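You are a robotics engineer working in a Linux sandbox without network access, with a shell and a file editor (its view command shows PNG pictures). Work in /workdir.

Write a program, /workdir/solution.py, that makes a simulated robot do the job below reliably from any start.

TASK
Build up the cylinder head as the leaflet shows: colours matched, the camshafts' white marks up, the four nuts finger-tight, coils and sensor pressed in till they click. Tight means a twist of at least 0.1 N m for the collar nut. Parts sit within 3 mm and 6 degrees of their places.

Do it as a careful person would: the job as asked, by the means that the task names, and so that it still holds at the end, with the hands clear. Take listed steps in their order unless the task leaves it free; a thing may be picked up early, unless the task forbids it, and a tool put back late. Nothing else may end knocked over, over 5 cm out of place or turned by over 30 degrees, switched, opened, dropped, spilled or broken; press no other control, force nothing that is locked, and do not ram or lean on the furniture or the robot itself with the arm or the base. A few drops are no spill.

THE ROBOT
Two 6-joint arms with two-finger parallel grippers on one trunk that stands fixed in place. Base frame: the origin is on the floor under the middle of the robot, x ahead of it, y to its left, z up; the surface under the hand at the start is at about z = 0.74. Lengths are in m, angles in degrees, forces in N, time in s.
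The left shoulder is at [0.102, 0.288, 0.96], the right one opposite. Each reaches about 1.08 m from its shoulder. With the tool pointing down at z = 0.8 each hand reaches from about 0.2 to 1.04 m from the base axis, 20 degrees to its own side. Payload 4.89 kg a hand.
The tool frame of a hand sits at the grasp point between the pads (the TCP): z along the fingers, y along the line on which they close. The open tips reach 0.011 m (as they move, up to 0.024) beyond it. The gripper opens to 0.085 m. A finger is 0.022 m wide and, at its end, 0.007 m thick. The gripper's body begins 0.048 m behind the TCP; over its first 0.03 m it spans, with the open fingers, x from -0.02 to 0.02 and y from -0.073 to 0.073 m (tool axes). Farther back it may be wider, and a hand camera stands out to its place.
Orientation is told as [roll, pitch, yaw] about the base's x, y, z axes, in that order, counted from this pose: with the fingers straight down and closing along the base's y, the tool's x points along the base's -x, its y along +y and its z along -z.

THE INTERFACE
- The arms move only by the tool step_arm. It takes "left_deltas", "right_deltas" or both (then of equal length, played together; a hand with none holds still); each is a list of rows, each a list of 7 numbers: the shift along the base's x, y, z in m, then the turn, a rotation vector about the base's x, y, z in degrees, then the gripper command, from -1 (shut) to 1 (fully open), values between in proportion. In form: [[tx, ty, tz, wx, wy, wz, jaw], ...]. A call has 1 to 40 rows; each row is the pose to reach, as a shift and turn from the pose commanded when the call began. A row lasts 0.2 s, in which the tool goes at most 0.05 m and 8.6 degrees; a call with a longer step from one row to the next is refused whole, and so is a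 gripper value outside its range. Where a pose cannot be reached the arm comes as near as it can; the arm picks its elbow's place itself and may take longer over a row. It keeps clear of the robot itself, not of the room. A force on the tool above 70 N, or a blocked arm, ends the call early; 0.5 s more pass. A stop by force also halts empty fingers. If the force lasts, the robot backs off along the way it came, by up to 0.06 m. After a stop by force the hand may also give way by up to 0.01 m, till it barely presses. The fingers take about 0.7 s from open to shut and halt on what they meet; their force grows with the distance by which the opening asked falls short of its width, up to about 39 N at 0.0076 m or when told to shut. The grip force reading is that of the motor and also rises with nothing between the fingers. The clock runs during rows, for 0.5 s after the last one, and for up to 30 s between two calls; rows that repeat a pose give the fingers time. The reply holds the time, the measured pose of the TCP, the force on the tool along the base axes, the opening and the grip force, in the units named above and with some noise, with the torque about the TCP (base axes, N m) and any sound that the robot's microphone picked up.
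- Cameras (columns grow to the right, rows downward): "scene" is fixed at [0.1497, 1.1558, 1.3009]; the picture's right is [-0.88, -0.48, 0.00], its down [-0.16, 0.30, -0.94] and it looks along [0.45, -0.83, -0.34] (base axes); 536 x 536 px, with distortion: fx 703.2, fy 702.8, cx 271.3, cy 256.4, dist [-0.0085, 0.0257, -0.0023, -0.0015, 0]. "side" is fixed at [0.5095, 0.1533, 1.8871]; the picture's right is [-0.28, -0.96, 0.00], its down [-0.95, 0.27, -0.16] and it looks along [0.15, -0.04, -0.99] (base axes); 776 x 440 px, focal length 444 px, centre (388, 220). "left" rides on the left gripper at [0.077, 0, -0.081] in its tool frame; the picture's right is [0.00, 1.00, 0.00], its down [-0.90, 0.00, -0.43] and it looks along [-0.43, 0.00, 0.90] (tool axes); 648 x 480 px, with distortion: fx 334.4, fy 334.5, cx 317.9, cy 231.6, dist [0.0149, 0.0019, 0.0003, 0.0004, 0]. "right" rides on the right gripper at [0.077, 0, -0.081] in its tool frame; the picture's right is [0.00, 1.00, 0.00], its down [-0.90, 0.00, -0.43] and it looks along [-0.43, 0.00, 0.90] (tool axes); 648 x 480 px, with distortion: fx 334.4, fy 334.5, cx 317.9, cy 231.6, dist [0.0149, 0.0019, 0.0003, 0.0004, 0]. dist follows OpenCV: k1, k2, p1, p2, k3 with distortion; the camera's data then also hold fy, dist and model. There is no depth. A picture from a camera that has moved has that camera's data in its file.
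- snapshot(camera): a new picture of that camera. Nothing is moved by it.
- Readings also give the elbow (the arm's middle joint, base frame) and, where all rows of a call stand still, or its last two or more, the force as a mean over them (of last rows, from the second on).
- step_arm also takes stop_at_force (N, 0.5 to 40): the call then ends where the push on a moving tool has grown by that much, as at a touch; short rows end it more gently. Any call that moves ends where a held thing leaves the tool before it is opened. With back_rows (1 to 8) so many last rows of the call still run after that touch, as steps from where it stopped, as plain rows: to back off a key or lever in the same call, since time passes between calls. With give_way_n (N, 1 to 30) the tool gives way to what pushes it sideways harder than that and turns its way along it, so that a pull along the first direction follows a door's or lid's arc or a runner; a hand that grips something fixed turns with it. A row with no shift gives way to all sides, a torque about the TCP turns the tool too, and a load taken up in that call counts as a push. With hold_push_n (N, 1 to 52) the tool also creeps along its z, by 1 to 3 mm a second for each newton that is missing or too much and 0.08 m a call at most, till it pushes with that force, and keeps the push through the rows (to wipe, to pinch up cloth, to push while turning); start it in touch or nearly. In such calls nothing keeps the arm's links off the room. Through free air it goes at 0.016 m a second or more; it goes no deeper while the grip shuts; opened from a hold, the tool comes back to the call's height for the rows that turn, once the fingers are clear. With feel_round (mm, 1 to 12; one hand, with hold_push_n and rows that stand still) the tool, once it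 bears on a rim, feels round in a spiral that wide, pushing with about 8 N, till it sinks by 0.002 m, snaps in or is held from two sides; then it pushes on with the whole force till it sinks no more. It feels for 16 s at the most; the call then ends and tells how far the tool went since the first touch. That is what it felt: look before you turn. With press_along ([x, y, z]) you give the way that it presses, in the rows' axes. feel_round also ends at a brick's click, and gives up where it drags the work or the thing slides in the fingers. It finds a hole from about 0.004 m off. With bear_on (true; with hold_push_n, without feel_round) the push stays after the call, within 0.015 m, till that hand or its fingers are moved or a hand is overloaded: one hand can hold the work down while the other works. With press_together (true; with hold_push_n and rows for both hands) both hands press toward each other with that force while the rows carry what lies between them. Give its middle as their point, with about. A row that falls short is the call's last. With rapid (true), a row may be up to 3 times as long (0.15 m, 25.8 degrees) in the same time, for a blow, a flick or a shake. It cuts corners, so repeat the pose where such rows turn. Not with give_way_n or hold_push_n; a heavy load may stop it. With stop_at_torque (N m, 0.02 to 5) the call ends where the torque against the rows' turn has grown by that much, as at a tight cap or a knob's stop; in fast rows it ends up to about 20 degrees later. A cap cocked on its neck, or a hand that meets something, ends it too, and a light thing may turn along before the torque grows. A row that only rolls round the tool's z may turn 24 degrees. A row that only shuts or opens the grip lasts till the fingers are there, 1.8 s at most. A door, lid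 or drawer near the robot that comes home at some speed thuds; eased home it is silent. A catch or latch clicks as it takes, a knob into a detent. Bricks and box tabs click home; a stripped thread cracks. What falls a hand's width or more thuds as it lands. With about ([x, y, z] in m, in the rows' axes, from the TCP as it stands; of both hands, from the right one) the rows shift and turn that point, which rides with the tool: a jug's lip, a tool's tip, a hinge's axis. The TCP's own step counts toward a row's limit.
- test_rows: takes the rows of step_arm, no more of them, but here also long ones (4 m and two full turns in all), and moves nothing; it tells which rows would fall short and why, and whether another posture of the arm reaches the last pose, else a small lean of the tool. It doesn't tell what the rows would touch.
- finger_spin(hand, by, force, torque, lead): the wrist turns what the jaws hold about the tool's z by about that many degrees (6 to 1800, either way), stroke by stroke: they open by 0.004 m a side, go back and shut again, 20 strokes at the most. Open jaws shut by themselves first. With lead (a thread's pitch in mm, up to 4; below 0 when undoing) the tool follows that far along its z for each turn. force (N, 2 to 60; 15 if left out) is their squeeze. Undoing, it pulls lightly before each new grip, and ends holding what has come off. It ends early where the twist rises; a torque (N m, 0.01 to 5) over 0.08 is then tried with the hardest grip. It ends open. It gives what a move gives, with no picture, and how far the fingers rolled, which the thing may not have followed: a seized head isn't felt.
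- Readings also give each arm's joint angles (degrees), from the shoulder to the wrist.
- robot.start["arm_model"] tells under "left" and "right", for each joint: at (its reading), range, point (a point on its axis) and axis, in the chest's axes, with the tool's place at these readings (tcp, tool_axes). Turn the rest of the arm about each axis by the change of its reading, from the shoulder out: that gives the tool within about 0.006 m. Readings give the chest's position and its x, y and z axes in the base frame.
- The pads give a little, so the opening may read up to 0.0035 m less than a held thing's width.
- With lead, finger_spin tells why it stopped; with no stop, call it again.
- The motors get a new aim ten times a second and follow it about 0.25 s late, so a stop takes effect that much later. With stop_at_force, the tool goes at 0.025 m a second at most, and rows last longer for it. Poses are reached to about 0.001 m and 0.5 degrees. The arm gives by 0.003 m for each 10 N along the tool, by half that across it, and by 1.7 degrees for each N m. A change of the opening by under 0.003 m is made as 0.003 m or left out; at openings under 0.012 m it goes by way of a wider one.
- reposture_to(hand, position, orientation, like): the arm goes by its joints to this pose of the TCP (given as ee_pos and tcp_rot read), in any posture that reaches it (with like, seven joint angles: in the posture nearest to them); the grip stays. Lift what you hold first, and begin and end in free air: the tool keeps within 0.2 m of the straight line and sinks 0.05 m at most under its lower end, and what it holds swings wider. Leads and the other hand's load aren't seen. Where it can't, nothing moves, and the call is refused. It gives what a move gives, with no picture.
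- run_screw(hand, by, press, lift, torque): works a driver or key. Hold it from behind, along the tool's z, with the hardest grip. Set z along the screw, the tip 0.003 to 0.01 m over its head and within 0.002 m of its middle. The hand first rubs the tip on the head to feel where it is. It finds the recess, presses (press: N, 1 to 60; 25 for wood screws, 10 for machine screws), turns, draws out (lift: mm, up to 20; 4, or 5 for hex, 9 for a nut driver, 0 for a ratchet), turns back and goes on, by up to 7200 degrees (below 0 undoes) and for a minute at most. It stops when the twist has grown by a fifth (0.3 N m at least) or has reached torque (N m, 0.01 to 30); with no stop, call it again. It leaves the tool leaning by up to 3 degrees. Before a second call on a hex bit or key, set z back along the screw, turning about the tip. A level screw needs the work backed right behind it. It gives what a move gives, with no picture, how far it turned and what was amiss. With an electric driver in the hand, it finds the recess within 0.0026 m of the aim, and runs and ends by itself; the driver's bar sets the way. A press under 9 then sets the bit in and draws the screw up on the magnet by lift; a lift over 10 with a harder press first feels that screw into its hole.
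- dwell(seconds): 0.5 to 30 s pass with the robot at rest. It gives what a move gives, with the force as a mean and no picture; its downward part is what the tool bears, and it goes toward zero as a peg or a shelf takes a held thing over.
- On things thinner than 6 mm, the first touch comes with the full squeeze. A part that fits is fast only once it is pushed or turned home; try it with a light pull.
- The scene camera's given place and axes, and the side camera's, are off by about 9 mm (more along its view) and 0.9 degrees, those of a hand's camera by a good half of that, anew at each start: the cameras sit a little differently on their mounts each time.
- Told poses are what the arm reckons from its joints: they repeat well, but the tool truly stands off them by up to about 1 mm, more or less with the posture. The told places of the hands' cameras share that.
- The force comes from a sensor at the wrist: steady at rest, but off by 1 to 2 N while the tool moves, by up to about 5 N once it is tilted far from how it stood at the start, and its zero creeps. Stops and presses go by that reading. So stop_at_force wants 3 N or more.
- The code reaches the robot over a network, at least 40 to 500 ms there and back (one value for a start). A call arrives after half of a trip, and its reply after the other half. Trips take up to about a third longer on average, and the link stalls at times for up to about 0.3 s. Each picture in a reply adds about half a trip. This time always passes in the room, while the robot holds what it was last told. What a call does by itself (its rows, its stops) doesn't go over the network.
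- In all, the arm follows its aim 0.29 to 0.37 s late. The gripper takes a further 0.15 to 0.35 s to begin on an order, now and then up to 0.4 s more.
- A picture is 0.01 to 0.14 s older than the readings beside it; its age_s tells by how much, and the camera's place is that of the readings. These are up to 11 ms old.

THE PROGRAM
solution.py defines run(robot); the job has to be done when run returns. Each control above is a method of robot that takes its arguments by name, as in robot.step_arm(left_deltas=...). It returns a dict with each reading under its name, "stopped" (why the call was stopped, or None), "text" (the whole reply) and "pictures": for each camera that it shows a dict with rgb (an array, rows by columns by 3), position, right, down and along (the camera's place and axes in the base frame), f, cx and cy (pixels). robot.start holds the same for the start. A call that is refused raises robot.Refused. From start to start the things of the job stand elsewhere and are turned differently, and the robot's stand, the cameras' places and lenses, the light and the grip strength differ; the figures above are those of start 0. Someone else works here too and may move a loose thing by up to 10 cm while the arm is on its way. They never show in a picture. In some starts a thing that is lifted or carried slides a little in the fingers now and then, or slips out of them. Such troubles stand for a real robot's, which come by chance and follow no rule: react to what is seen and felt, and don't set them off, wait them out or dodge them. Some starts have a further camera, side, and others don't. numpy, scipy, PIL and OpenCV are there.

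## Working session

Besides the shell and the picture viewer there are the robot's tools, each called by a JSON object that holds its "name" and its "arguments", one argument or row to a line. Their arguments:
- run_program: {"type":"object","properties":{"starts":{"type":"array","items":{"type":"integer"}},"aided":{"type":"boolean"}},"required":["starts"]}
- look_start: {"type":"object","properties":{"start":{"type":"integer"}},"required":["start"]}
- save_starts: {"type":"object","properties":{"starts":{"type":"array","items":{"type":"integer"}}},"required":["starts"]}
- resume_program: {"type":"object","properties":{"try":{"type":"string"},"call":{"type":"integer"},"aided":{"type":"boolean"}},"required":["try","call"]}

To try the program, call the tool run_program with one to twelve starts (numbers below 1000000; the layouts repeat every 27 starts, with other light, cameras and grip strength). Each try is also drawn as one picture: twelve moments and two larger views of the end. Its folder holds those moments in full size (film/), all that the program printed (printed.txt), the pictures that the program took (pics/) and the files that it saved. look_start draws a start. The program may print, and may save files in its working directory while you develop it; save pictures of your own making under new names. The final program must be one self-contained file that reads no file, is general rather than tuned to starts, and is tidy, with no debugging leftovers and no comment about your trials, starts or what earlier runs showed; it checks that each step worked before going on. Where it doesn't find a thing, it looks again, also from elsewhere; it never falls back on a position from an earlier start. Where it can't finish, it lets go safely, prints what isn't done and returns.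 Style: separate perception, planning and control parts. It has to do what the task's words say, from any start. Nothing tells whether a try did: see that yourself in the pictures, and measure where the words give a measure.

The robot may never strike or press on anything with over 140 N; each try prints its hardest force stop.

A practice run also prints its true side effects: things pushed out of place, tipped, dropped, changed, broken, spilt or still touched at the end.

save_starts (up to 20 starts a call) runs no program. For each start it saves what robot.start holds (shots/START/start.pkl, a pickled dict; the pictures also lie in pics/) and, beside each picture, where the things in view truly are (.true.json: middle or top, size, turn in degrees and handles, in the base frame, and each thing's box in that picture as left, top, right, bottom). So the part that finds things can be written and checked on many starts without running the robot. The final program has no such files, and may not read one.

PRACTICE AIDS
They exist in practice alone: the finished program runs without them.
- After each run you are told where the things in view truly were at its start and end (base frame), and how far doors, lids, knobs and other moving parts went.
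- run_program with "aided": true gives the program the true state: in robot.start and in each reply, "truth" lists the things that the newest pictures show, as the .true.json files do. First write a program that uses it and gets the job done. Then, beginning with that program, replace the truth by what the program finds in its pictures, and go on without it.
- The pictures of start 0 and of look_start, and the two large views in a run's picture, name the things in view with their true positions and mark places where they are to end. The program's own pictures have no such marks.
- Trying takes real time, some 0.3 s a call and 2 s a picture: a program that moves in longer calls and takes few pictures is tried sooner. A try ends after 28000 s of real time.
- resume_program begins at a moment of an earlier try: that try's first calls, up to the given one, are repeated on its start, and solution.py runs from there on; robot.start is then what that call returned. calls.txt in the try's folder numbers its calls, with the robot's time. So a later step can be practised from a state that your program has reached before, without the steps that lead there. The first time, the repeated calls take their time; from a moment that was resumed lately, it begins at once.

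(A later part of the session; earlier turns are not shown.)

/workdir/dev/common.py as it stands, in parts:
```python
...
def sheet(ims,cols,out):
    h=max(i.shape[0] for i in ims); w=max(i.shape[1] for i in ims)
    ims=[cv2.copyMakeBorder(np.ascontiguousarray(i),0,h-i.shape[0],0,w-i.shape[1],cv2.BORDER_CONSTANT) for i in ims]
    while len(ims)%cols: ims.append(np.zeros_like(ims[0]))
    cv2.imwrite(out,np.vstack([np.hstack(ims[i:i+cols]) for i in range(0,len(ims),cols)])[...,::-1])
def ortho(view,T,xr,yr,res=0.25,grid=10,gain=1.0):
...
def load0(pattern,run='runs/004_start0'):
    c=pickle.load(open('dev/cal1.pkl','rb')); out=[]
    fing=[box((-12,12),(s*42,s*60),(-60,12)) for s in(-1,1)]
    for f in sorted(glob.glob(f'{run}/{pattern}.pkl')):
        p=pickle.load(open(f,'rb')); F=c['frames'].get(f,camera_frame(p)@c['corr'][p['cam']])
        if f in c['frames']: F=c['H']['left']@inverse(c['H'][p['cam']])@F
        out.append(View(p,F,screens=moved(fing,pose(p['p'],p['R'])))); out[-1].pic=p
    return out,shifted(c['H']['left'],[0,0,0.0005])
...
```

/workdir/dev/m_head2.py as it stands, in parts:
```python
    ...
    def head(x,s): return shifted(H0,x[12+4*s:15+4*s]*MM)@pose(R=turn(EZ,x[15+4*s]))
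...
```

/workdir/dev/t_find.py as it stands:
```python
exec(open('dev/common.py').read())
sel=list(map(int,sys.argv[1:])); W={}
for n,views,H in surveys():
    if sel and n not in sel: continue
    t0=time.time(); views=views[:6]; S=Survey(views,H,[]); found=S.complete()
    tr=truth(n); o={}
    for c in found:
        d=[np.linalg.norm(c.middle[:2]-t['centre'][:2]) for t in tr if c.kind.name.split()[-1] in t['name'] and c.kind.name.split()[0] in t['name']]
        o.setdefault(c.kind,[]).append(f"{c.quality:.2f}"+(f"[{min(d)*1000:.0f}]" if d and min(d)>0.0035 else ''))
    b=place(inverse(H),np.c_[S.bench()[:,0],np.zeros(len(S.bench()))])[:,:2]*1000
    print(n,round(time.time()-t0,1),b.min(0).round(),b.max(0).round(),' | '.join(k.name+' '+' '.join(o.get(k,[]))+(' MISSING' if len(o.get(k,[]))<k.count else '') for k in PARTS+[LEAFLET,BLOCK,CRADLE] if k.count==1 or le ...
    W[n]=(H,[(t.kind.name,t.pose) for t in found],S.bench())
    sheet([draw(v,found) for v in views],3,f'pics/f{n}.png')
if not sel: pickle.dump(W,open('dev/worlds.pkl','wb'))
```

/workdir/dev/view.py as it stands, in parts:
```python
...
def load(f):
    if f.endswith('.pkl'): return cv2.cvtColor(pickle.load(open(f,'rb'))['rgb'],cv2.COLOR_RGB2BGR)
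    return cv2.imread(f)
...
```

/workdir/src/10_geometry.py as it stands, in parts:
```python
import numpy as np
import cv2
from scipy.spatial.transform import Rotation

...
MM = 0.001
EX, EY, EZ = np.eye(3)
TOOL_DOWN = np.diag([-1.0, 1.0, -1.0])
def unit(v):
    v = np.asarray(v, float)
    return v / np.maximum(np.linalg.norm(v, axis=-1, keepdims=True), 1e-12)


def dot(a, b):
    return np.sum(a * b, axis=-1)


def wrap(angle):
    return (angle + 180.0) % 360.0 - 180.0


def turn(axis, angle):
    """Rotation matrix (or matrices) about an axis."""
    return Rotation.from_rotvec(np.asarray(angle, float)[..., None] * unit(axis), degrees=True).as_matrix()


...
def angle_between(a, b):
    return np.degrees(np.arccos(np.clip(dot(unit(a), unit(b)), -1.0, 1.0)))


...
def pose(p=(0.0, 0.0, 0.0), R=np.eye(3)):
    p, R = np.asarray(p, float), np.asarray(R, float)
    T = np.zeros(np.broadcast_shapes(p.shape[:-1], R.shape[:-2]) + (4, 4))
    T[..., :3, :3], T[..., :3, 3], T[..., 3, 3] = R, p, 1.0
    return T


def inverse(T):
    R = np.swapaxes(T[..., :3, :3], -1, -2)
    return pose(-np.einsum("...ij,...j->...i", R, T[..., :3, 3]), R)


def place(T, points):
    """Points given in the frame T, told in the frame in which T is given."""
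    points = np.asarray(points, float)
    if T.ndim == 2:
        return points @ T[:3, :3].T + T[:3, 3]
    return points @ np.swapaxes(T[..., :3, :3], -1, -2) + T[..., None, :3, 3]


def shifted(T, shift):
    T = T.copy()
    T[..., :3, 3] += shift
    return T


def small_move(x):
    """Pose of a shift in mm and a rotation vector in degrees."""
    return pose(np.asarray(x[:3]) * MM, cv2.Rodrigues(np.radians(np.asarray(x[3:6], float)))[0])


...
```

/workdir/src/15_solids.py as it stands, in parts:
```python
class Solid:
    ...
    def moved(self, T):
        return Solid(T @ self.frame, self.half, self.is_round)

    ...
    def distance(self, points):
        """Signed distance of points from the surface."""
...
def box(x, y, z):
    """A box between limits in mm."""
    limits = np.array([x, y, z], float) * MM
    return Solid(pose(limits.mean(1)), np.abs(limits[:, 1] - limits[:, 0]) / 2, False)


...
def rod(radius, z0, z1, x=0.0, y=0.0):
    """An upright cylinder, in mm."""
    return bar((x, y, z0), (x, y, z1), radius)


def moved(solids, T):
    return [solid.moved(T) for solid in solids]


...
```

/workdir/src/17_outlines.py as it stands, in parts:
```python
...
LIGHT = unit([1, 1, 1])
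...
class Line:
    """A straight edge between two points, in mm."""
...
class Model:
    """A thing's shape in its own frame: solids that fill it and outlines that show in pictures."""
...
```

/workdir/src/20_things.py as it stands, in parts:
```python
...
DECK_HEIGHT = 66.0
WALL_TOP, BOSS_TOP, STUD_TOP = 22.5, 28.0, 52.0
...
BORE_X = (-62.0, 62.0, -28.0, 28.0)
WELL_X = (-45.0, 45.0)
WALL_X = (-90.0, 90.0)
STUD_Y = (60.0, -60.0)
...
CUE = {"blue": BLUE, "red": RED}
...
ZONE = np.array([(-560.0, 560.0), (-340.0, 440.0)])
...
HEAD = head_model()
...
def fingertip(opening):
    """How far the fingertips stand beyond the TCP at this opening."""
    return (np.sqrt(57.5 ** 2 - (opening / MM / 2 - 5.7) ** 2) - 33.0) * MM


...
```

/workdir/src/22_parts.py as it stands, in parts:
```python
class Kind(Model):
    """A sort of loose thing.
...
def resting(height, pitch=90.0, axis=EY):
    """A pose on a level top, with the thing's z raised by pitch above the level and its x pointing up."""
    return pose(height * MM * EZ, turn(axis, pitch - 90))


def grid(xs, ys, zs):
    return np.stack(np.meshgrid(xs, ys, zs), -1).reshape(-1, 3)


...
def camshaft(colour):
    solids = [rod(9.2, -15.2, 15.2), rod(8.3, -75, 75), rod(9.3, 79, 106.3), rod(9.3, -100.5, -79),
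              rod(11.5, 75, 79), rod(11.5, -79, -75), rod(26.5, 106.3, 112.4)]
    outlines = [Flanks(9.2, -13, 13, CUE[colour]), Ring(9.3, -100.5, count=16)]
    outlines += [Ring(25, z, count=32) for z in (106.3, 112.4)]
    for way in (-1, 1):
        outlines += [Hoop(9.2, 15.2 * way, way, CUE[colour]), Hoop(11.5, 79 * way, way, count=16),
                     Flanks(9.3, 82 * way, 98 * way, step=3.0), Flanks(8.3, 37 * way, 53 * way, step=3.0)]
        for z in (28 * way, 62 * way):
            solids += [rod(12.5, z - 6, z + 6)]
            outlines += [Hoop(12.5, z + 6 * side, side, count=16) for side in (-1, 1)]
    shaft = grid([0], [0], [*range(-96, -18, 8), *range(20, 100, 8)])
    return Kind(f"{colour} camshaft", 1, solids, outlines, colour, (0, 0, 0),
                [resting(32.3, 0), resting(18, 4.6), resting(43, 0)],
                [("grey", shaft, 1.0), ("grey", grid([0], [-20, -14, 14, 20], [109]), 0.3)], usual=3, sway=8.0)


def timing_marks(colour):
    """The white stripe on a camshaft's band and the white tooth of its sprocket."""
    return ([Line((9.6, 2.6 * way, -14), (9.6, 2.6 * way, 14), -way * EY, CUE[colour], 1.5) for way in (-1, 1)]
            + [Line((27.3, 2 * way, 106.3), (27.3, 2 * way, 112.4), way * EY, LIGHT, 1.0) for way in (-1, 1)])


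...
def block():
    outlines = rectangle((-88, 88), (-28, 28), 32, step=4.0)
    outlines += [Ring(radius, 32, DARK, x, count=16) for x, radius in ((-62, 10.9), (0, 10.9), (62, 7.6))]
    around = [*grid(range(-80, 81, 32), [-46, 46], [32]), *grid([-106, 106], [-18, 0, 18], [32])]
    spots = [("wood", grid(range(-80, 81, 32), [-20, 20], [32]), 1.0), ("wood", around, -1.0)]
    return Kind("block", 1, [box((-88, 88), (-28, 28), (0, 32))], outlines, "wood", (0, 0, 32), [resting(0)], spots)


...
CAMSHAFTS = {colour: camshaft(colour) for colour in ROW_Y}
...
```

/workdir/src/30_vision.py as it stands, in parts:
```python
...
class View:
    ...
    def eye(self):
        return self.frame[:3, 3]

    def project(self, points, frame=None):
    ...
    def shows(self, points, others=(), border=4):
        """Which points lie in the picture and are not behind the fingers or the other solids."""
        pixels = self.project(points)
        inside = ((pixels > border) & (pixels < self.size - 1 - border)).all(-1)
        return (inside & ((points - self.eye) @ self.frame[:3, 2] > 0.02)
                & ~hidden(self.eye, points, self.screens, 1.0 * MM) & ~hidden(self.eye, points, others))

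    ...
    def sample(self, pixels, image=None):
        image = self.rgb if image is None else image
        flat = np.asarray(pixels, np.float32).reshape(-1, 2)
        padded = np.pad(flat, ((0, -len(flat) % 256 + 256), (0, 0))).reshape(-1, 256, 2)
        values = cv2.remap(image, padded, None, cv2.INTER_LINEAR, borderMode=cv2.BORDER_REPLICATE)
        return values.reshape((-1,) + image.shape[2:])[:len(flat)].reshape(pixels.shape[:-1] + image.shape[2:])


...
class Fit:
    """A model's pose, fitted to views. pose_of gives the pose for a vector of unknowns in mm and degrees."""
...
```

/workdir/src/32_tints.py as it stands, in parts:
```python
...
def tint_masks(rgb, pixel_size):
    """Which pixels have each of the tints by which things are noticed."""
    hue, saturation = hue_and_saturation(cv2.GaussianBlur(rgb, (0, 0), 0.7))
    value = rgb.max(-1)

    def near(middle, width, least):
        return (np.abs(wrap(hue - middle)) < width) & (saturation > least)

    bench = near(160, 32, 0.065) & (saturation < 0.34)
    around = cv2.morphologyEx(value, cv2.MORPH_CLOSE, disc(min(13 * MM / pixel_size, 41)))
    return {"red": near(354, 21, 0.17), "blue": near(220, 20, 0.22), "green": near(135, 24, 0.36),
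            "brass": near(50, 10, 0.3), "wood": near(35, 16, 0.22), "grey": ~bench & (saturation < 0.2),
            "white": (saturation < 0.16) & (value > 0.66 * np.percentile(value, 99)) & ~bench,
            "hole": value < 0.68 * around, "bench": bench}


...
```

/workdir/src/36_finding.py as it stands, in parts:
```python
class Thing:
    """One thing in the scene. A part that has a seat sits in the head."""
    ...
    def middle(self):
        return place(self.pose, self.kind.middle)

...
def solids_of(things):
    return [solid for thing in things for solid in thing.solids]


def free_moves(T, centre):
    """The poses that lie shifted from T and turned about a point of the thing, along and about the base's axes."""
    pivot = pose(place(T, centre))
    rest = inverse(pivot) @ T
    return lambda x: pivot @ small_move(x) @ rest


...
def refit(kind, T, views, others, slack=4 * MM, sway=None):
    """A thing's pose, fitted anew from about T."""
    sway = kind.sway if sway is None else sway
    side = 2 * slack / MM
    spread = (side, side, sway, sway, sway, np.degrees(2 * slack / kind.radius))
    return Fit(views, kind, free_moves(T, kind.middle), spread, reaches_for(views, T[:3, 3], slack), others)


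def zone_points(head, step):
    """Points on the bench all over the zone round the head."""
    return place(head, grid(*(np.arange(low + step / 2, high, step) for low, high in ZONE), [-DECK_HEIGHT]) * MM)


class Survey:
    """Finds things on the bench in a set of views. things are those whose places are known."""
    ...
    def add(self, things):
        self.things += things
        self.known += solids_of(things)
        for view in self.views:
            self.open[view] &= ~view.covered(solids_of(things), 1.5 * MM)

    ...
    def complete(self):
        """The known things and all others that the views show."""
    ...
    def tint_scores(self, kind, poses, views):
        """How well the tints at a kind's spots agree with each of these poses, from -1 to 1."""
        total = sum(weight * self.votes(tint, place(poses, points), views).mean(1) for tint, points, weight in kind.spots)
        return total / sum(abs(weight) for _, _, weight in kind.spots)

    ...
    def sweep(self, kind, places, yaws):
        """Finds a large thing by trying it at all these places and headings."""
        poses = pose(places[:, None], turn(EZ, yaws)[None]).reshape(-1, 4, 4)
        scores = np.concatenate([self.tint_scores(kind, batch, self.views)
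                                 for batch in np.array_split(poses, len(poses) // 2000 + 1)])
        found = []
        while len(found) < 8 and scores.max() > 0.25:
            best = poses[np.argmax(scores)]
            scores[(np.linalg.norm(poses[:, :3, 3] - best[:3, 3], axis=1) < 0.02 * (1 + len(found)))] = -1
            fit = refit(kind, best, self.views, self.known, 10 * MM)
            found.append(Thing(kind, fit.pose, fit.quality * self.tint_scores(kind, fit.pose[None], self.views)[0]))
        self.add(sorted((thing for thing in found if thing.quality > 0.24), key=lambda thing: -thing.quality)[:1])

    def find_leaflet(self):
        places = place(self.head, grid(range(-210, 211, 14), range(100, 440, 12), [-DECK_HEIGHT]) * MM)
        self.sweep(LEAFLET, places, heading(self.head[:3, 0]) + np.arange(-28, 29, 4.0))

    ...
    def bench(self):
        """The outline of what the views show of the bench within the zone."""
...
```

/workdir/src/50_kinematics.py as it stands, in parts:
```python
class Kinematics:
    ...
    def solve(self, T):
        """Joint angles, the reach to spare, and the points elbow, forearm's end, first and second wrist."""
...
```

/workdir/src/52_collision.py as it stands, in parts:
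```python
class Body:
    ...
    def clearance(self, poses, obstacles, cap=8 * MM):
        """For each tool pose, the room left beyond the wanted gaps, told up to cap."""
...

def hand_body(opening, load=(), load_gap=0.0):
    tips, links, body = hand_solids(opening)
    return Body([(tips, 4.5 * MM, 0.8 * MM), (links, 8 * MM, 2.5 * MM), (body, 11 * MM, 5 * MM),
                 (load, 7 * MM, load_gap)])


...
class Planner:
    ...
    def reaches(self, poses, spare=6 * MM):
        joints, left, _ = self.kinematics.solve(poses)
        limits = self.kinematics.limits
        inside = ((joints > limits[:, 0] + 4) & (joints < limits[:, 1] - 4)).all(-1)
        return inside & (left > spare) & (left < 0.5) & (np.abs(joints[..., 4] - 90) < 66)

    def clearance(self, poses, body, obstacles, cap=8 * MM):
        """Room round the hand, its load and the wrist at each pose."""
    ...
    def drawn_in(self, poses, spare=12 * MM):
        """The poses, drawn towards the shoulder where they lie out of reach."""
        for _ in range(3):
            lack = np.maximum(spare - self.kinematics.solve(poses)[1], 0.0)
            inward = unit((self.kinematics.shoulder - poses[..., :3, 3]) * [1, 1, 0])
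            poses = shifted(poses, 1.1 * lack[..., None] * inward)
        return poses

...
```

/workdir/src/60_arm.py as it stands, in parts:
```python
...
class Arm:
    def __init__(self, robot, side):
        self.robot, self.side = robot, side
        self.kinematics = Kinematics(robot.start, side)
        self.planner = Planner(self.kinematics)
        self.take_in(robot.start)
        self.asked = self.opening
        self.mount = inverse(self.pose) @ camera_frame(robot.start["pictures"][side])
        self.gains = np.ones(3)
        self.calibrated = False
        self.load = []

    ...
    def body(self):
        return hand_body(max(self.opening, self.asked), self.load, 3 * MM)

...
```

View /workdir/pics/a.png

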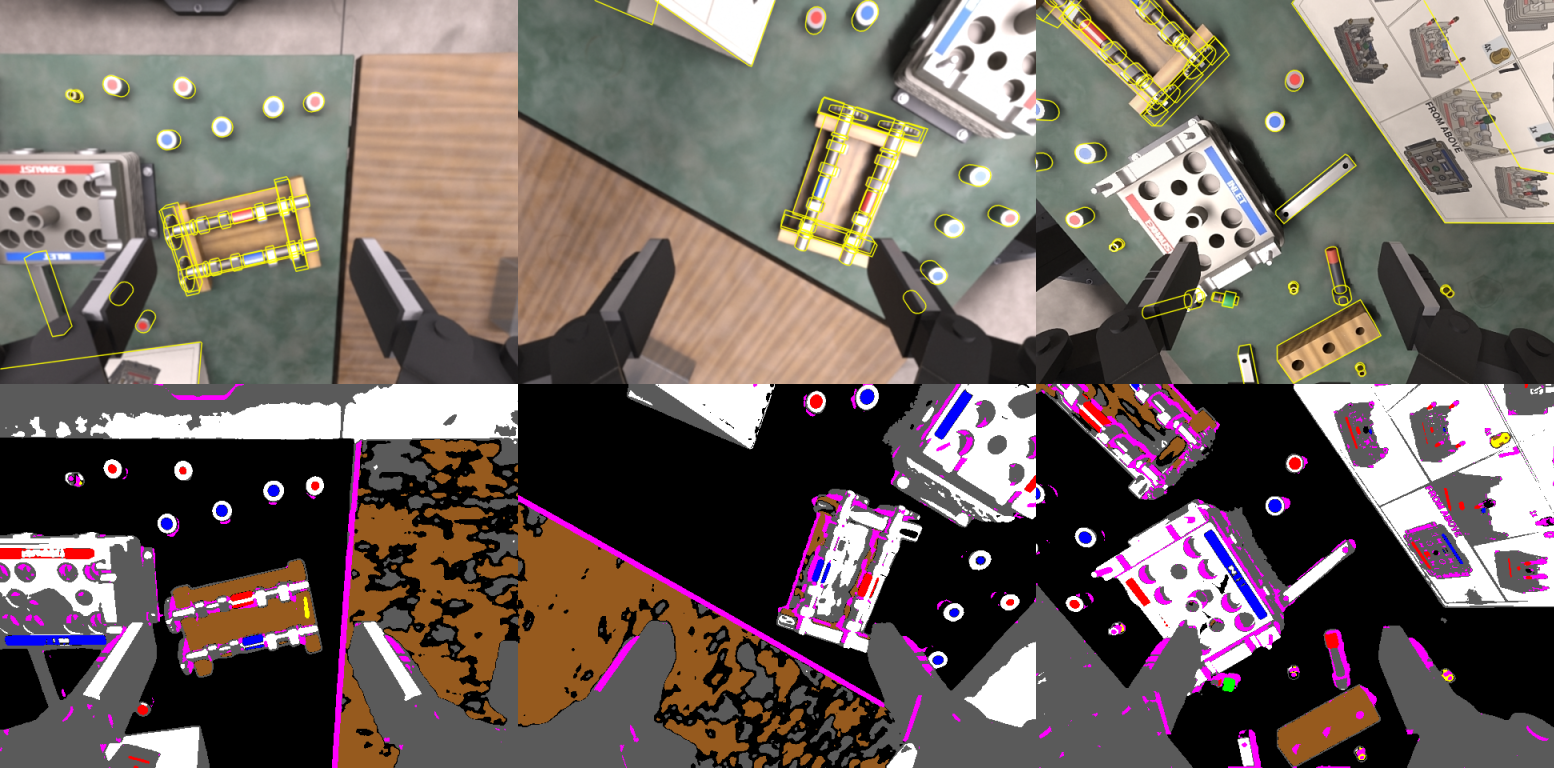

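```bash
cd /workdir && sed -i 's/"wood": near(35, 16, 0.22)/"wood": near(35, 22, 0.06)/' src/32_tints.py && sed -i 's/("wood", around, -1.0)/("bench", around, 1.0)/' src/22_parts.py && python3 dev/t_find.py | sed 's/\[.*\] .*leaflet/leaflet/'
cat > src/38_scene.py <<'E'
class Scene:
    """What is known of the bench: the head's pose and all things."""

    def __init__(self, head):
        self.head, self.things, self.bench = head, [], None

    @property
    def level(self):
        return self.head[2, 3] - DECK_HEIGHT * MM

    def solids(self, *without):
        return moved(HEAD.solids, self.head) + solids_of(thing for thing in self.things if thing not in without)

    def obstacles(self, *without):
        """The solids, the bench, and walls round the zone, since nothing is known of what lies beyond."""
        (left, right), (_, back), height = ZONE[0], ZONE[1], (-400, 215)
        bounds = [box((-2000, 2000), (-2000, 2000), (-400, -DECK_HEIGHT)), box((-2000, 2000), (back, 2000), height),
                  box((-2000, left), (-200, back), height), box((right, 2000), (-200, back), height)]
        return moved(bounds, self.head) + self.solids(*without)

    def loose(self, kind):
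        return [thing for thing in self.things if thing.kind is kind and thing.seat is None]

    def missing(self, kind):
        return kind.count - sum(thing.kind is kind for thing in self.things)

    def search(self, views):
        """Adds the missing things that the views show."""
        survey = Survey(views, self.head, self.things)
        self.things = survey.complete()
        if self.bench is None:
            self.bench = survey.bench()

    def track(self, thing, views, slack=4 * MM):
        """Fits a thing anew. Tells whether it is still about where it was."""
        others = self.solids(thing)
        fit = refit(thing.kind, thing.pose, views, others, slack)
        if fit.support < 12 or fit.quality < 0.45:
            return False
        thing.pose = fit.pose
        if thing.kind in CAMSHAFTS.values():
            thing.pose = with_marks(thing.kind, thing.pose, views, others)
        return True

    def head_in(self, view, others):
        """The head's pose as this view has it, which also takes out the arm's own errors; or None."""
        fit = Fit([view], HEAD, free_moves(self.head, np.zeros(3)), (2, 2, 0.5, 0.15, 0.15, 0.3), (4, 3, 2), others)
        return fit.pose if fit.support > 50 and fit.quality > 0.4 else None

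    def free_spots(self, margin):
        """Points on the bench that lie at least this far from its edges and from everything on it."""
        points = zone_points(self.head, 20)
        points = points[[cv2.pointPolygonTest(self.bench, tuple(point[:2]), True) > margin for point in points]]
        room = np.min([solid.distance(points + 0.01 * EZ) for solid in self.solids()], axis=0)
        return points[room > margin]


def with_marks(kind, T, views, others):
    """A camshaft's pose, rolled about its axis to where its white marks show."""
    rolls = np.arange(-180.0, 180.0, 3.0)
    poses = T @ pose(R=turn(EZ, rolls))
    along = grid([9.6], [0], range(-10, 11, 4)) * MM
    scores, counts = np.zeros(len(rolls)), np.zeros(len(rolls))
    for view in views:
        points = place(poses, along)
        shown = view.shows(points, others) & (dot(unit(view.eye - points), poses[:, None, :3, 0]) > 0.3)
        colours = view.sample(view.project(points))
        scores += np.sum(shown * colours.min(-1) / (colours.max(-1) + 10), axis=1)
        counts += shown.sum(1)
    whiteness = np.where(counts > 2, scores / np.maximum(counts, 1), 0.0)
    whiteness = np.mean([np.roll(whiteness, shift) for shift in range(-3, 4)], axis=0)
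    if whiteness.max() < 0.62:
        return poses[np.argmin(np.mean([np.roll(counts, shift) for shift in range(-25, 26)], axis=0))] if counts.any() else T
    start, marks = poses[np.argmax(whiteness)], Model(kind.solids, kind.marks)
    return Fit(views, marks, lambda x: start @ pose(R=turn(EZ, x[0])), (10,), (3, 2), others).pose


def held_pose(kind, hold, view, others):
    """The tool's pose in the frame of the part that it holds, fitted from about hold; and the fit."""
    pads = pose((fingertip(0.025) - 6 * MM) * EZ)
    fit = Fit([view], kind, lambda x: view.tool @ pads @ small_move(x) @ inverse(pads) @ inverse(hold),
              (1.0, 0.3, 0.8, 0.4, 2.0, 0.4), (6, 4, 3, 2), others)
    return inverse(fit.pose) @ view.tool, fit


E
python3 - <<'E'
s=open('/workdir/src/22_parts.py').read()
s=s.replace('''    return Kind(f"{colour} camshaft", 1, solids, outlines, colour, (0, 0, 0),
                [resting(32.3, 0), resting(18, 4.6), resting(43, 0)],
                [("grey", shaft, 1.0), ("grey", grid([0], [-20, -14, 14, 20], [109]), 0.3)], usual=3, sway=8.0)


def timing_marks(colour):
    """The white stripe on a camshaft's band and the white tooth of its sprocket."""
    return ([Line((9.6, 2.6 * way, -14), (9.6, 2.6 * way, 14), -way * EY, CUE[colour], 1.5) for way in (-1, 1)]
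            + [Line((27.3, 2 * way, 106.3), (27.3, 2 * way, 112.4), way * EY, LIGHT, 1.0) for way in (-1, 1)])
''','''    kind = Kind(f"{colour} camshaft", 1, solids, outlines, colour, (0, 0, 0),
                [resting(32.3, 0), resting(18, 4.6), resting(43, 0)],
                [("grey", shaft, 1.0), ("grey", grid([0], [-20, -14, 14, 20], [109]), 0.3)], usual=3, sway=8.0)
    kind.marks = [Line((9.6, 2.6 * way, -14), (9.6, 2.6 * way, 14), -way * EY, CUE[colour], 1.5) for way in (-1, 1)]
    kind.marks += [Line((27.3, 2 * way, 106.3), (27.3, 2 * way, 112.4), way * EY, LIGHT, 1.0) for way in (-1, 1)]
    return kind
''')
s=s.replace("solids += [rod(12.5, z - 6, z + 6)]","solids += [rod(12.5, z - 6, z + 6), rod(5.5, z - 6, z + 6, 10, 10 * way)]")
open('/workdir/src/22_parts.py','w').write(s)
E
```

```text
0 6.4 leaflet 0.62 | block 0.78 | cradle 0.54
1 5.6 leaflet 0.55 | block 0.80 | cradle 0.92
2 7.8 leaflet 0.41 | block 0.67 | cradle 0.51
3 5.9 leaflet 0.51 | block 0.78 | cradle 0.72
4 6.9 leaflet 0.37 | block 0.85 | cradle 0.67
7 5.2 leaflet 0.34 | block 0.87 | cradle 0.31
8 6.6 leaflet 0.51 | block 0.77 | cradle 0.90
10 8.2 leaflet 0.64 | block 0.66 | cradle 0.83
13 6.2 leaflet 0.58 | block 0.84 | cradle 0.83
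14 5.9 leaflet 0.50 | block 0.79 | cradle 0.92
15 5.8 leaflet 0.43 | block 0.78 | cradle 0.88
16 5.4 leaflet 0.51 | block 0.77 | cradle 0.88
17 5.5 leaflet 0.49 | block 0.74 | cradle 0.87
25 6.5 leaflet 0.40 | block 0.68 | cradle 0.55
```

```bash
cd /workdir && python3 - <<'E'
s=open('src/36_finding.py').read()
a=s.index('        found = []\n        while len(found)'); b=s.index('    def find_leaflet')
s=s[:a]+'''        def fitted(T):
            fit = refit(kind, T, self.views, self.known, 8 * MM)
            return Thing(kind, fit.pose, fit.quality * self.tint_scores(kind, fit.pose[None], self.views)[0])

        found = []
        while len(found) < 5 and scores.max() > 0.25:
            best = poses[np.argmax(scores)]
            scores[(np.linalg.norm(poses[:, :3, 3] - best[:3, 3], axis=1) < 0.03 * (1 + len(found)))] = -1
            found.append(fitted(best))
        if found:
            best = max(found, key=lambda thing: thing.quality)
            found += [fitted(best.pose @ pose(0.015 * way)) for way in (EX, -EX, EY, -EY)]
            self.add([thing for thing in [max(found, key=lambda thing: thing.quality)] if thing.quality > 0.22])

'''+s[b:]
s=s.replace("np.array_split(poses, len(poses) // 2000 + 1)])\n","np.array_split(poses, len(poses) // 2000 + 1)])\n\n")
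open('src/36_finding.py','w').write(s)
E
python3 dev/t_find.py | sed 's/\[.*\] .*leaflet/leaflet/' | tr '\n' ';'
cat > src/56_grasps.py <<'E'
def grasp(point, pitch, width, cost, lead=0.0, aside=0.0, frame=np.eye(3)):
    """A way to hold a part: the tool's pose in the part's frame, the part's width there and a cost.

    The pads close along the frame's y, and the fingers point along its -z, turned by pitch about y.
    The fingertips reach lead mm beyond the point, and the point lies aside mm off their middle.
    """
    R = frame @ turn(EY, pitch) @ TOOL_DOWN
    return pose(np.array(point) * MM + R @ [-aside * MM, 0, lead * MM - fingertip(width * MM)], R), width * MM, cost


def upright_grasps(width, lows, pitches):
    """Grasps of a round part from above, with the fingertips' lower corners at these heights and costs."""
    return [grasp((0, 0, low + (11 - abs(aside)) * abs(np.sin(np.radians(pitch)))), pitch, width,
                  cost + (pitch / 22) ** 2, aside=aside)
            for low, cost in lows for pitch in pitches for aside in [np.clip(pitch / 6, -6, 6)]]


def both_ways(angles):
    return sorted({sign * angle for angle in angles for sign in (-1, 1)})


class Handling:
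    """How a kind of part is held. spins are the turns about its z that leave it as it is."""

    def __init__(self, grasps, spins, entry, skews=(0,), free_turn=False):
        holds, widths, costs = zip(*grasps)
        self.holds, self.widths, self.costs = np.array(holds), np.array(widths), np.array(costs)
        self.spins, self.entry, self.skews = pose(R=turn(EZ, np.array(spins, float))), entry * MM, np.array(skews, float)
        self.free_turn = free_turn


ALL_ROUND = range(0, 360, 15)
SIDEWAYS = turn(EY, 90)


def tappet_handling(width):
    grasps = upright_grasps(width, [(16.3, 0.0), (8, 0.3)], both_ways([0, 12, 24, 36, 46]))
    return Handling(grasps + [grasp((0, 0, 12), pitch, width, 3.0, 6) for pitch in both_ways([90])], ALL_ROUND, 15)


def camshaft_handling():
    return Handling([grasp((0, 0, 0), pitch, 18.4, (wrap(roll) / 30) ** 2 + (pitch / 14) ** 2 + (8 - lead) / 6, lead,
                           frame=turn(EZ, roll) @ SIDEWAYS @ turn(EZ, flip))
                     for roll in range(-60, 61, 10) for pitch in both_ways([0, 5]) for flip in (0, 180) for lead in (8, 5)],
                    [0], 10)


def bridge_handling():
    return Handling([grasp((0, along, low + 11 * abs(np.sin(np.radians(pitch)))), pitch, 20,
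                           (pitch / 22) ** 2 + abs(along) / 25 + low / 15, frame=turn(EZ, 90))
                     for pitch in both_ways([0, 12, 24, 36]) for along in both_ways([0, 22]) for low in (12.3, 8, 4)],
                    [0, 180], STUD_TOP - WALL_TOP, both_ways([0, 8, 16]))


def stem_handling(width, start, middle, entry):
    """For a part that lies on the bench and goes upright into a hole."""
    grasps = [grasp((0, 0, start), pitch, width, (pitch / 40) ** 2) for pitch in both_ways([0, 15, 30, 37, 45, 52])]
    grasps += [grasp((0, 0, middle), pitch, width, 1.0, 5) for pitch in both_ways([65, 78, 90, 102, 115, 128])]
    return Handling(grasps, ALL_ROUND, entry)


HANDLING = {TAPPETS["blue"]: tappet_handling(28), TAPPETS["red"]: tappet_handling(25),
            CAMSHAFTS["blue"]: camshaft_handling(), CAMSHAFTS["red"]: camshaft_handling(), BRIDGE: bridge_handling(),
            NUT: Handling(upright_grasps(14.4, [(5, 0.0)], both_ways([0, 12, 24, 36, 46])), ALL_ROUND, 3, free_turn=True),
            SENSOR: stem_handling(23.6, 24.5, 29, 20), COIL: stem_handling(30, 78, 85, 40)}


class Move:
    """A planned transfer of a part by one arm: the tool's pose in the part's frame at both ends."""

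    def __init__(self, arm, cost, hold, width, take, opening, goal):
        self.arm, self.cost, self.hold, self.width = arm, cost, hold, width
        self.take, self.opening, self.goal = take, opening, goal


def rate(arm, poses, opening, obstacles, rise):
    """The costs of coming down to these tool poses from this much higher; infinite where it can't be done."""
    planner, body = arm.planner, hand_body(round(opening, 3))
    costs = np.full(len(poses), np.inf)
    lean = angle_between(poses[:, :3, 2], -EZ)
    keep = np.flatnonzero((lean < 66) & planner.reaches(poses) & planner.reaches(shifted(poses, rise * EZ), 2 * MM))
    room = np.full(len(poses), 4 * MM)
    for height in np.unique([0.0, 0.008, 0.018, 0.032, 0.05, max(rise, 0.05)]):
        if len(keep):
            path = planner.drawn_in(shifted(poses[keep], height * EZ), 2 * MM)
            room[keep] = np.minimum(room[keep], planner.clearance(path, body, obstacles, 4 * MM))
            keep = keep[room[keep] > 0]
    joints, spare, _ = arm.kinematics.solve(poses[keep])
    costs[keep] = (lean[keep] / 50 + (1 - room[keep] / (4 * MM)) / 2 + np.maximum(0.04 - spare, 0) / 0.06
                   + np.abs(joints[:, 5]) / 400 + np.maximum(np.abs(joints[:, 5]) - 150, 0) / 40)
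    return costs


class Choices:
    """The cheapest tool pose for each way to hold a part that lies at T, worked out when first asked for."""

    def __init__(self, arm, kind, T, obstacles, taking, seated=False):
        self.arm, self.handling, self.T, self.obstacles = arm, HANDLING[kind], T, obstacles
        self.taking, self.seated, self.known = taking, seated, {}
        self.own = moved(kind.solids, T)

    def __getitem__(self, style):
        if style not in self.known:
            self.known[style] = self.taken(style) if self.taking else self.left(style)
        return self.known[style]

    def taken(self, style):
        handling, width = self.handling, self.handling.widths[style]
        pads = pose((fingertip(width) - 4 * MM) * EZ)
        skews = pads @ pose(R=turn(EX, handling.skews)) @ inverse(pads)
        spins = np.repeat(handling.spins, len(skews), axis=0)
        poses = self.T @ spins @ handling.holds[style] @ np.tile(skews, (len(handling.spins), 1, 1))
        extra = np.tile((handling.skews / 9) ** 2, len(handling.spins))
        options = []
        for gap, cost in ((16 * MM, 0.0), (9 * MM, 0.6)):
            costs = rate(self.arm, poses, width + gap, self.obstacles + self.own, 0.02) + extra + cost
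            best = np.argmin(costs)
            options.append((costs[best], self.T @ spins[best], poses[best], width + gap))
            if costs[best] < 1.0:
                break
        return min(options, key=lambda option: option[0])

    def left(self, style):
        handling, hold = self.handling, self.handling.holds[style]
        poses = self.T @ handling.spins @ hold
        rise = handling.entry + 0.012 if self.seated else 0.02
        costs = rate(self.arm, poses, handling.widths[style] + RELEASE_GAP, self.obstacles, rise)
        if self.seated and handling.free_turn:
            costs += np.abs(self.arm.kinematics.solve(poses)[0][:, 5]) / 100 + (np.inf if abs(hold[2, 2]) < 0.999 else 0)
        best = np.argmin(costs)
        return costs[best], self.T @ handling.spins[best]


RELEASE_GAP = 6 * MM


def cheapest_move(picks, drops, limit=np.inf):
    """The cheapest transfer between two sets of choices of one arm, or None."""
    handling, best = picks.handling, None
    for style in np.argsort(handling.costs, kind="stable"):
        cost = handling.costs[style]
        if cost >= limit:
            break
        if cost + drops[style][0] < limit and cost + drops[style][0] + picks[style][0] < limit:
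            limit = cost + drops[style][0] + picks[style][0]
            _, T, take, opening = picks[style]
            best = Move(picks.arm, limit, handling.holds[style], handling.widths[style], take, opening, drops[style][1])
    return best


def plan_move(scene, arms, thing, seat):
    """The transfer that brings a part to its seat, or else to a place on the bench from which it gets there better.

    Gives the move and whether it ends at the seat; None if the part can't be taken.
    """
    kind, obstacles = thing.kind, scene.obstacles(thing)
    picks = {arm: Choices(arm, kind, thing.pose, obstacles, True) for arm in arms}
    seats = {arm: Choices(arm, kind, seat, obstacles, False, True) for arm in arms}

    def cheapest(sources, targets, limit):
        best = None
        for arm in arms:
            best = cheapest_move(sources[arm], targets[arm], best.cost - 0.3 if best else limit) or best
        return best

    direct = cheapest(picks, seats, np.inf)
    if direct and direct.cost < 4.5:
        return direct, True
    best, total = None, direct.cost - 1.0 if direct else np.inf
    for T in stopovers(scene, arms, thing):
        first = cheapest(picks, {arm: Choices(arm, kind, T, obstacles, False) for arm in arms}, np.inf)
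        second = first and cheapest({arm: Choices(arm, kind, T, obstacles, True) for arm in arms}, seats, total)
        if second and second.cost + first.cost / 5 < total:
            best, total = first, second.cost + first.cost / 5
            if second.cost < 3.5:
                break
    return (best, False) if best else direct and (direct, True)


def stopovers(scene, arms, thing):
    """Poses on free parts of the bench in which a part may be put down, the handiest first."""
    kind = thing.kind
    rest = kind.rests[1 if kind in CAMSHAFTS.values() else 0]
    spots = scene.free_spots(0.035)
    if not len(spots):
        return
    reach = np.array([np.linalg.norm((spots - arm.kinematics.shoulder)[:, :2], axis=1) for arm in arms])
    solids = scene.solids(thing)
    room = np.min([solid.distance(spots + 0.01 * EZ) for solid in solids], axis=0)
    costs = np.abs(reach.max(0) - 0.6) / 0.15 - np.minimum(room, 0.09) / 0.03
    for _ in range(5):
        spot = spots[np.argmin(costs)]
        costs[np.linalg.norm(spots - spot, axis=1) < 0.08] += 10
        for yaw in [0] if rest[2, 2] > 0.9 and kind is not BRIDGE else range(0, 360, 45):
            T = pose(spot, turn(EZ, yaw)) @ pose(-place(rest, kind.middle) * [1, 1, 0]) @ rest
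            points = place(T, kind.skin)
            if (min(solid.distance(points).min() for solid in solids) > 0.015
                    and all(cv2.pointPolygonTest(scene.bench, tuple(p[:2]), True) > 0.02 for p in points[::5])):
                yield T


class Seat:
    """A part's place in the head."""

    def __init__(self, name, kind, x, y, z, R=np.eye(3)):
        self.name, self.kind, self.pose = name, kind, pose(np.array([x, y, z]) * MM, R)


def assembly_steps():
    """The seats in the leaflet's order."""
    steps = [Seat(f"{colour} tappet {i + 1}", TAPPETS[colour], x, ROW_Y[colour], -15)
             for colour in ROW_Y for i, x in enumerate(BORE_X)]
    steps += [Seat(f"{colour} camshaft", CAMSHAFTS[colour], 0, ROW_Y[colour], WALL_TOP, np.array([EZ, -EY, EX]).T)
              for colour in ROW_Y]
    steps += [Seat(f"bridge {i + 1}", BRIDGE, x, 0, WALL_TOP) for i, x in enumerate(WALL_X)]
    steps += [Seat(f"nut {i + 1}", NUT, x, y, WALL_TOP + 20) for i, (x, y, _) in enumerate(grid(WALL_X, STUD_Y, [0]))]
    steps += [Seat("sensor", SENSOR, 0, 0, BOSS_TOP - 20)]
    return steps + [Seat(f"coil {i + 1}", COIL, x, 0, -35) for i, x in enumerate(WELL_X)]


E
python3 - <<'E'
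s=open('/workdir/src/52_collision.py').read()
s=s.replace('''def hand_body(opening, load=(), load_gap=0.0):''','''@lru_cache(maxsize=64)
def hand_body(opening, load=(), load_gap=0.0):''')
open('/workdir/src/52_collision.py','w').write(s)
s=open('/workdir/src/10_geometry.py').read()
s="from functools import lru_cache\n\n"+s.replace("import numpy as np\nimport cv2","import cv2\nimport numpy as np")
open('/workdir/src/10_geometry.py','w').write(s)
s=open('/workdir/src/60_arm.py').read()
s=s.replace("return hand_body(max(self.opening, self.asked), self.load, 3 * MM)","return hand_body(round(max(self.opening, self.asked), 3), self.load, 3 * MM)").replace("self.load = []","self.load = ()")
open('/workdir/src/60_arm.py','w').write(s)
E
cat >> dev/common.py <<'E'
KINDS={k.name:k for k in PARTS+[LEAFLET,BLOCK,CRADLE]}
class FakeRobot:
    def __init__(s,n): s.start=pickle.load(open(f'/workdir/shots/{n}/start.pkl','rb'))
def world(n):
    H,things,bench=pickle.load(open('dev/worlds.pkl','rb'))[n]; sc=Scene(H); sc.bench=bench; sc.things=[Thing(KINDS[k],T) for k,T in things]
    r=FakeRobot(n); return sc,[Arm(r,s) for s in('left','right')]
E
cat > dev/t_plan.py <<'E'
exec(open('dev/common.py').read())
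for n in map(int,sys.argv[1:]):
    sc,arms=world(n); out=[]; t0=time.time()
    for seat in assembly_steps():
        c=sc.loose(seat.kind)
        if not c: continue
        th=min(c,key=lambda t:np.linalg.norm(t.middle-sc.head[:3,3])); txt=''
        for k in range(3):
            r=plan_move(sc,arms,th,sc.head@seat.pose)
            if not r: txt+='NONE'; sc.things.remove(th); break
            m,final=r; th.pose=m.goal
            txt+=f"{m.arm.side[0]}{m.cost:.1f}({angle_between(m.take[:3,2],-EZ):.0f}>{angle_between((m.goal@m.hold)[:3,2],-EZ):.0f})"
            if final: th.seat=seat; break
            txt+='+'
        out.append(seat.name[0]+seat.name.split()[-1][0]+':'+txt)
    print(n,round(time.time()-t0),' '.join(out),flush=True)
E
python3 dev/t_plan.py 0 1 2
```

```text
0 5.9 leaflet 0.62 | block 0.78 | cradle 0.29;1 5.0 leaflet 0.63 | block 0.80 | cradle 0.92;2 7.2 leaflet 0.40 | block 0.67 | cradle 0.51;3 5.5 leaflet 0.55 | block 0.78 | cradle 0.75;4 6.5 leaflet 0.34 | block 0.85 | cradle 0.67;7 4.7 leaflet 0.34 | block 0.87 | cradle 0.76;8 6.0 leaflet 0.52 | block 0.77 | cradle 0.94;10 7.9 leaflet 0.65 | block 0.66 | cradle 0.71;13 6.2 leaflet 0.58 | block 0.85 | cradle 0.43;14 5.8 leaflet 0.52 | block 0.79 | cradle 0.93;15 5.9 leaflet 0.60 | block 0.78 | cradle 0.88;16 5.6 leaflet 0.57 | block 0.77 | cradle 0.88;17 5.9 leaflet 0.50 | block 0.75 | cradle 0.90;25 6.8 leaflet 0.43 | block 0.68 | cradle 0.46;0 19 b1:l0.5(0>0) b2:l0.5(0>0) b3:l0.5(0>0) b4:l0.5(0>0) r1:l1.0(0>0) r2:l0.5(0>0) r3:l0.4(0>0) r4:l0.4(0>0) bc:NONE rc:l2.1(21>20) b1:r0.7(0>0) b2:r2.8(12>12) n1:l0.9(12>12)+l0.0(0>0) n2:r0.9(12>12)+r0.0(0>0) n3:l0.0(0>0) n4:r1.0(12>12)+l0.1(0>0) ss:l3.4(42>45) c1:l2.8(57>30) c2:l2.8(50>37)
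1 41 b1:l0.5(0>0) b2:l0.5(0>0) b3:l0.5(0>0) b4:l0.4(0>0) r1:l0.5(0>0) r2:l0.9(0>0) r3:l0.4(0>0) r4:l0.4(0>0) bc:l0.6(2>5)+l2.4(21>20) rc:l1.2(11>11)+l2.3(21>20) b1:r0.5(0>0) b2:l1.4(0>0) n1:l0.9(12>12)+l0.0(0>0) n2:l0.4(0>0) n3:r0.1(0>0) n4:r0.9(12>12)+l0.0(0>0) ss:l3.7(25>65) c1:l1.9(2>3)+l2.5(56>30) c2:r2.5(21>15)+l2.4(56>30)
2 24 b1:l0.6(0>0) b2:l0.9(0>0) b3:l0.5(0>0) b4:l2.6(24>24)+l0.4(0>0) r1:l0.5(0>0) r2:l0.5(0>0) r3:l0.4(0>0) r4:l0.4(0>0) bc:NONE rc:l2.1(18>20) b1:l0.5(0>0) b2:r1.6(0>0) n1:r0.0(0>0)+l0.0(0>0) n2:r0.1(0>0) n3:r1.0(12>12)+l0.0(0>0) n4:r2.8(24>24)+l0.0(0>0) ss:r3.1(61>30) c1:r3.5(22>65) c2:r1.9(15>3)+l2.6(56>30)
```

```bash
cd /workdir && cat > dev/m_fing.py <<'E'
exec(open('dev/common.py').read())
gv,H=load0('g_*'); ims=[]
for i in range(len(gv)): print(i,gv[i].pic.keys() if i==0 else '',place(inverse(pose(*gv[i].pic['other'])),gv[i].eye)*1000)
for i,ax,xr in((1,'y',(25,75)),(2,'y',(-25,25)),(3,'y',(-5,45)),(0,'x',(-25,25))):
    T=pose(*gv[i].pic['other']); R=np.array([EX,-EZ,EY]).T if ax=='x' else np.array([EY,-EZ,-EX]).T
    ims.append(ortho(gv[i],T@pose(R=R),xr,(-30,35),0.12,5,gain=1.6))
sheet(ims,4,'pics/a.png')
E
python3 dev/m_fing.py
```

```text
0 dict_keys(['position', 'right', 'down', 'along', 'f', 'cx', 'cy', 'fy', 'dist', 'model', 'age_s', 'rgb', 'p', 'R', 'w', 'truth', 'cam', 'other']) [ -2.12 343.56 -83.9 ]
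1  [-343.51   -1.52  -83.1 ]
2  [-344.21   -1.12  -83.1 ]
3  [-344.11   -1.22  -83.1 ]
4  [ -3.96 343.34 -83.69]
```

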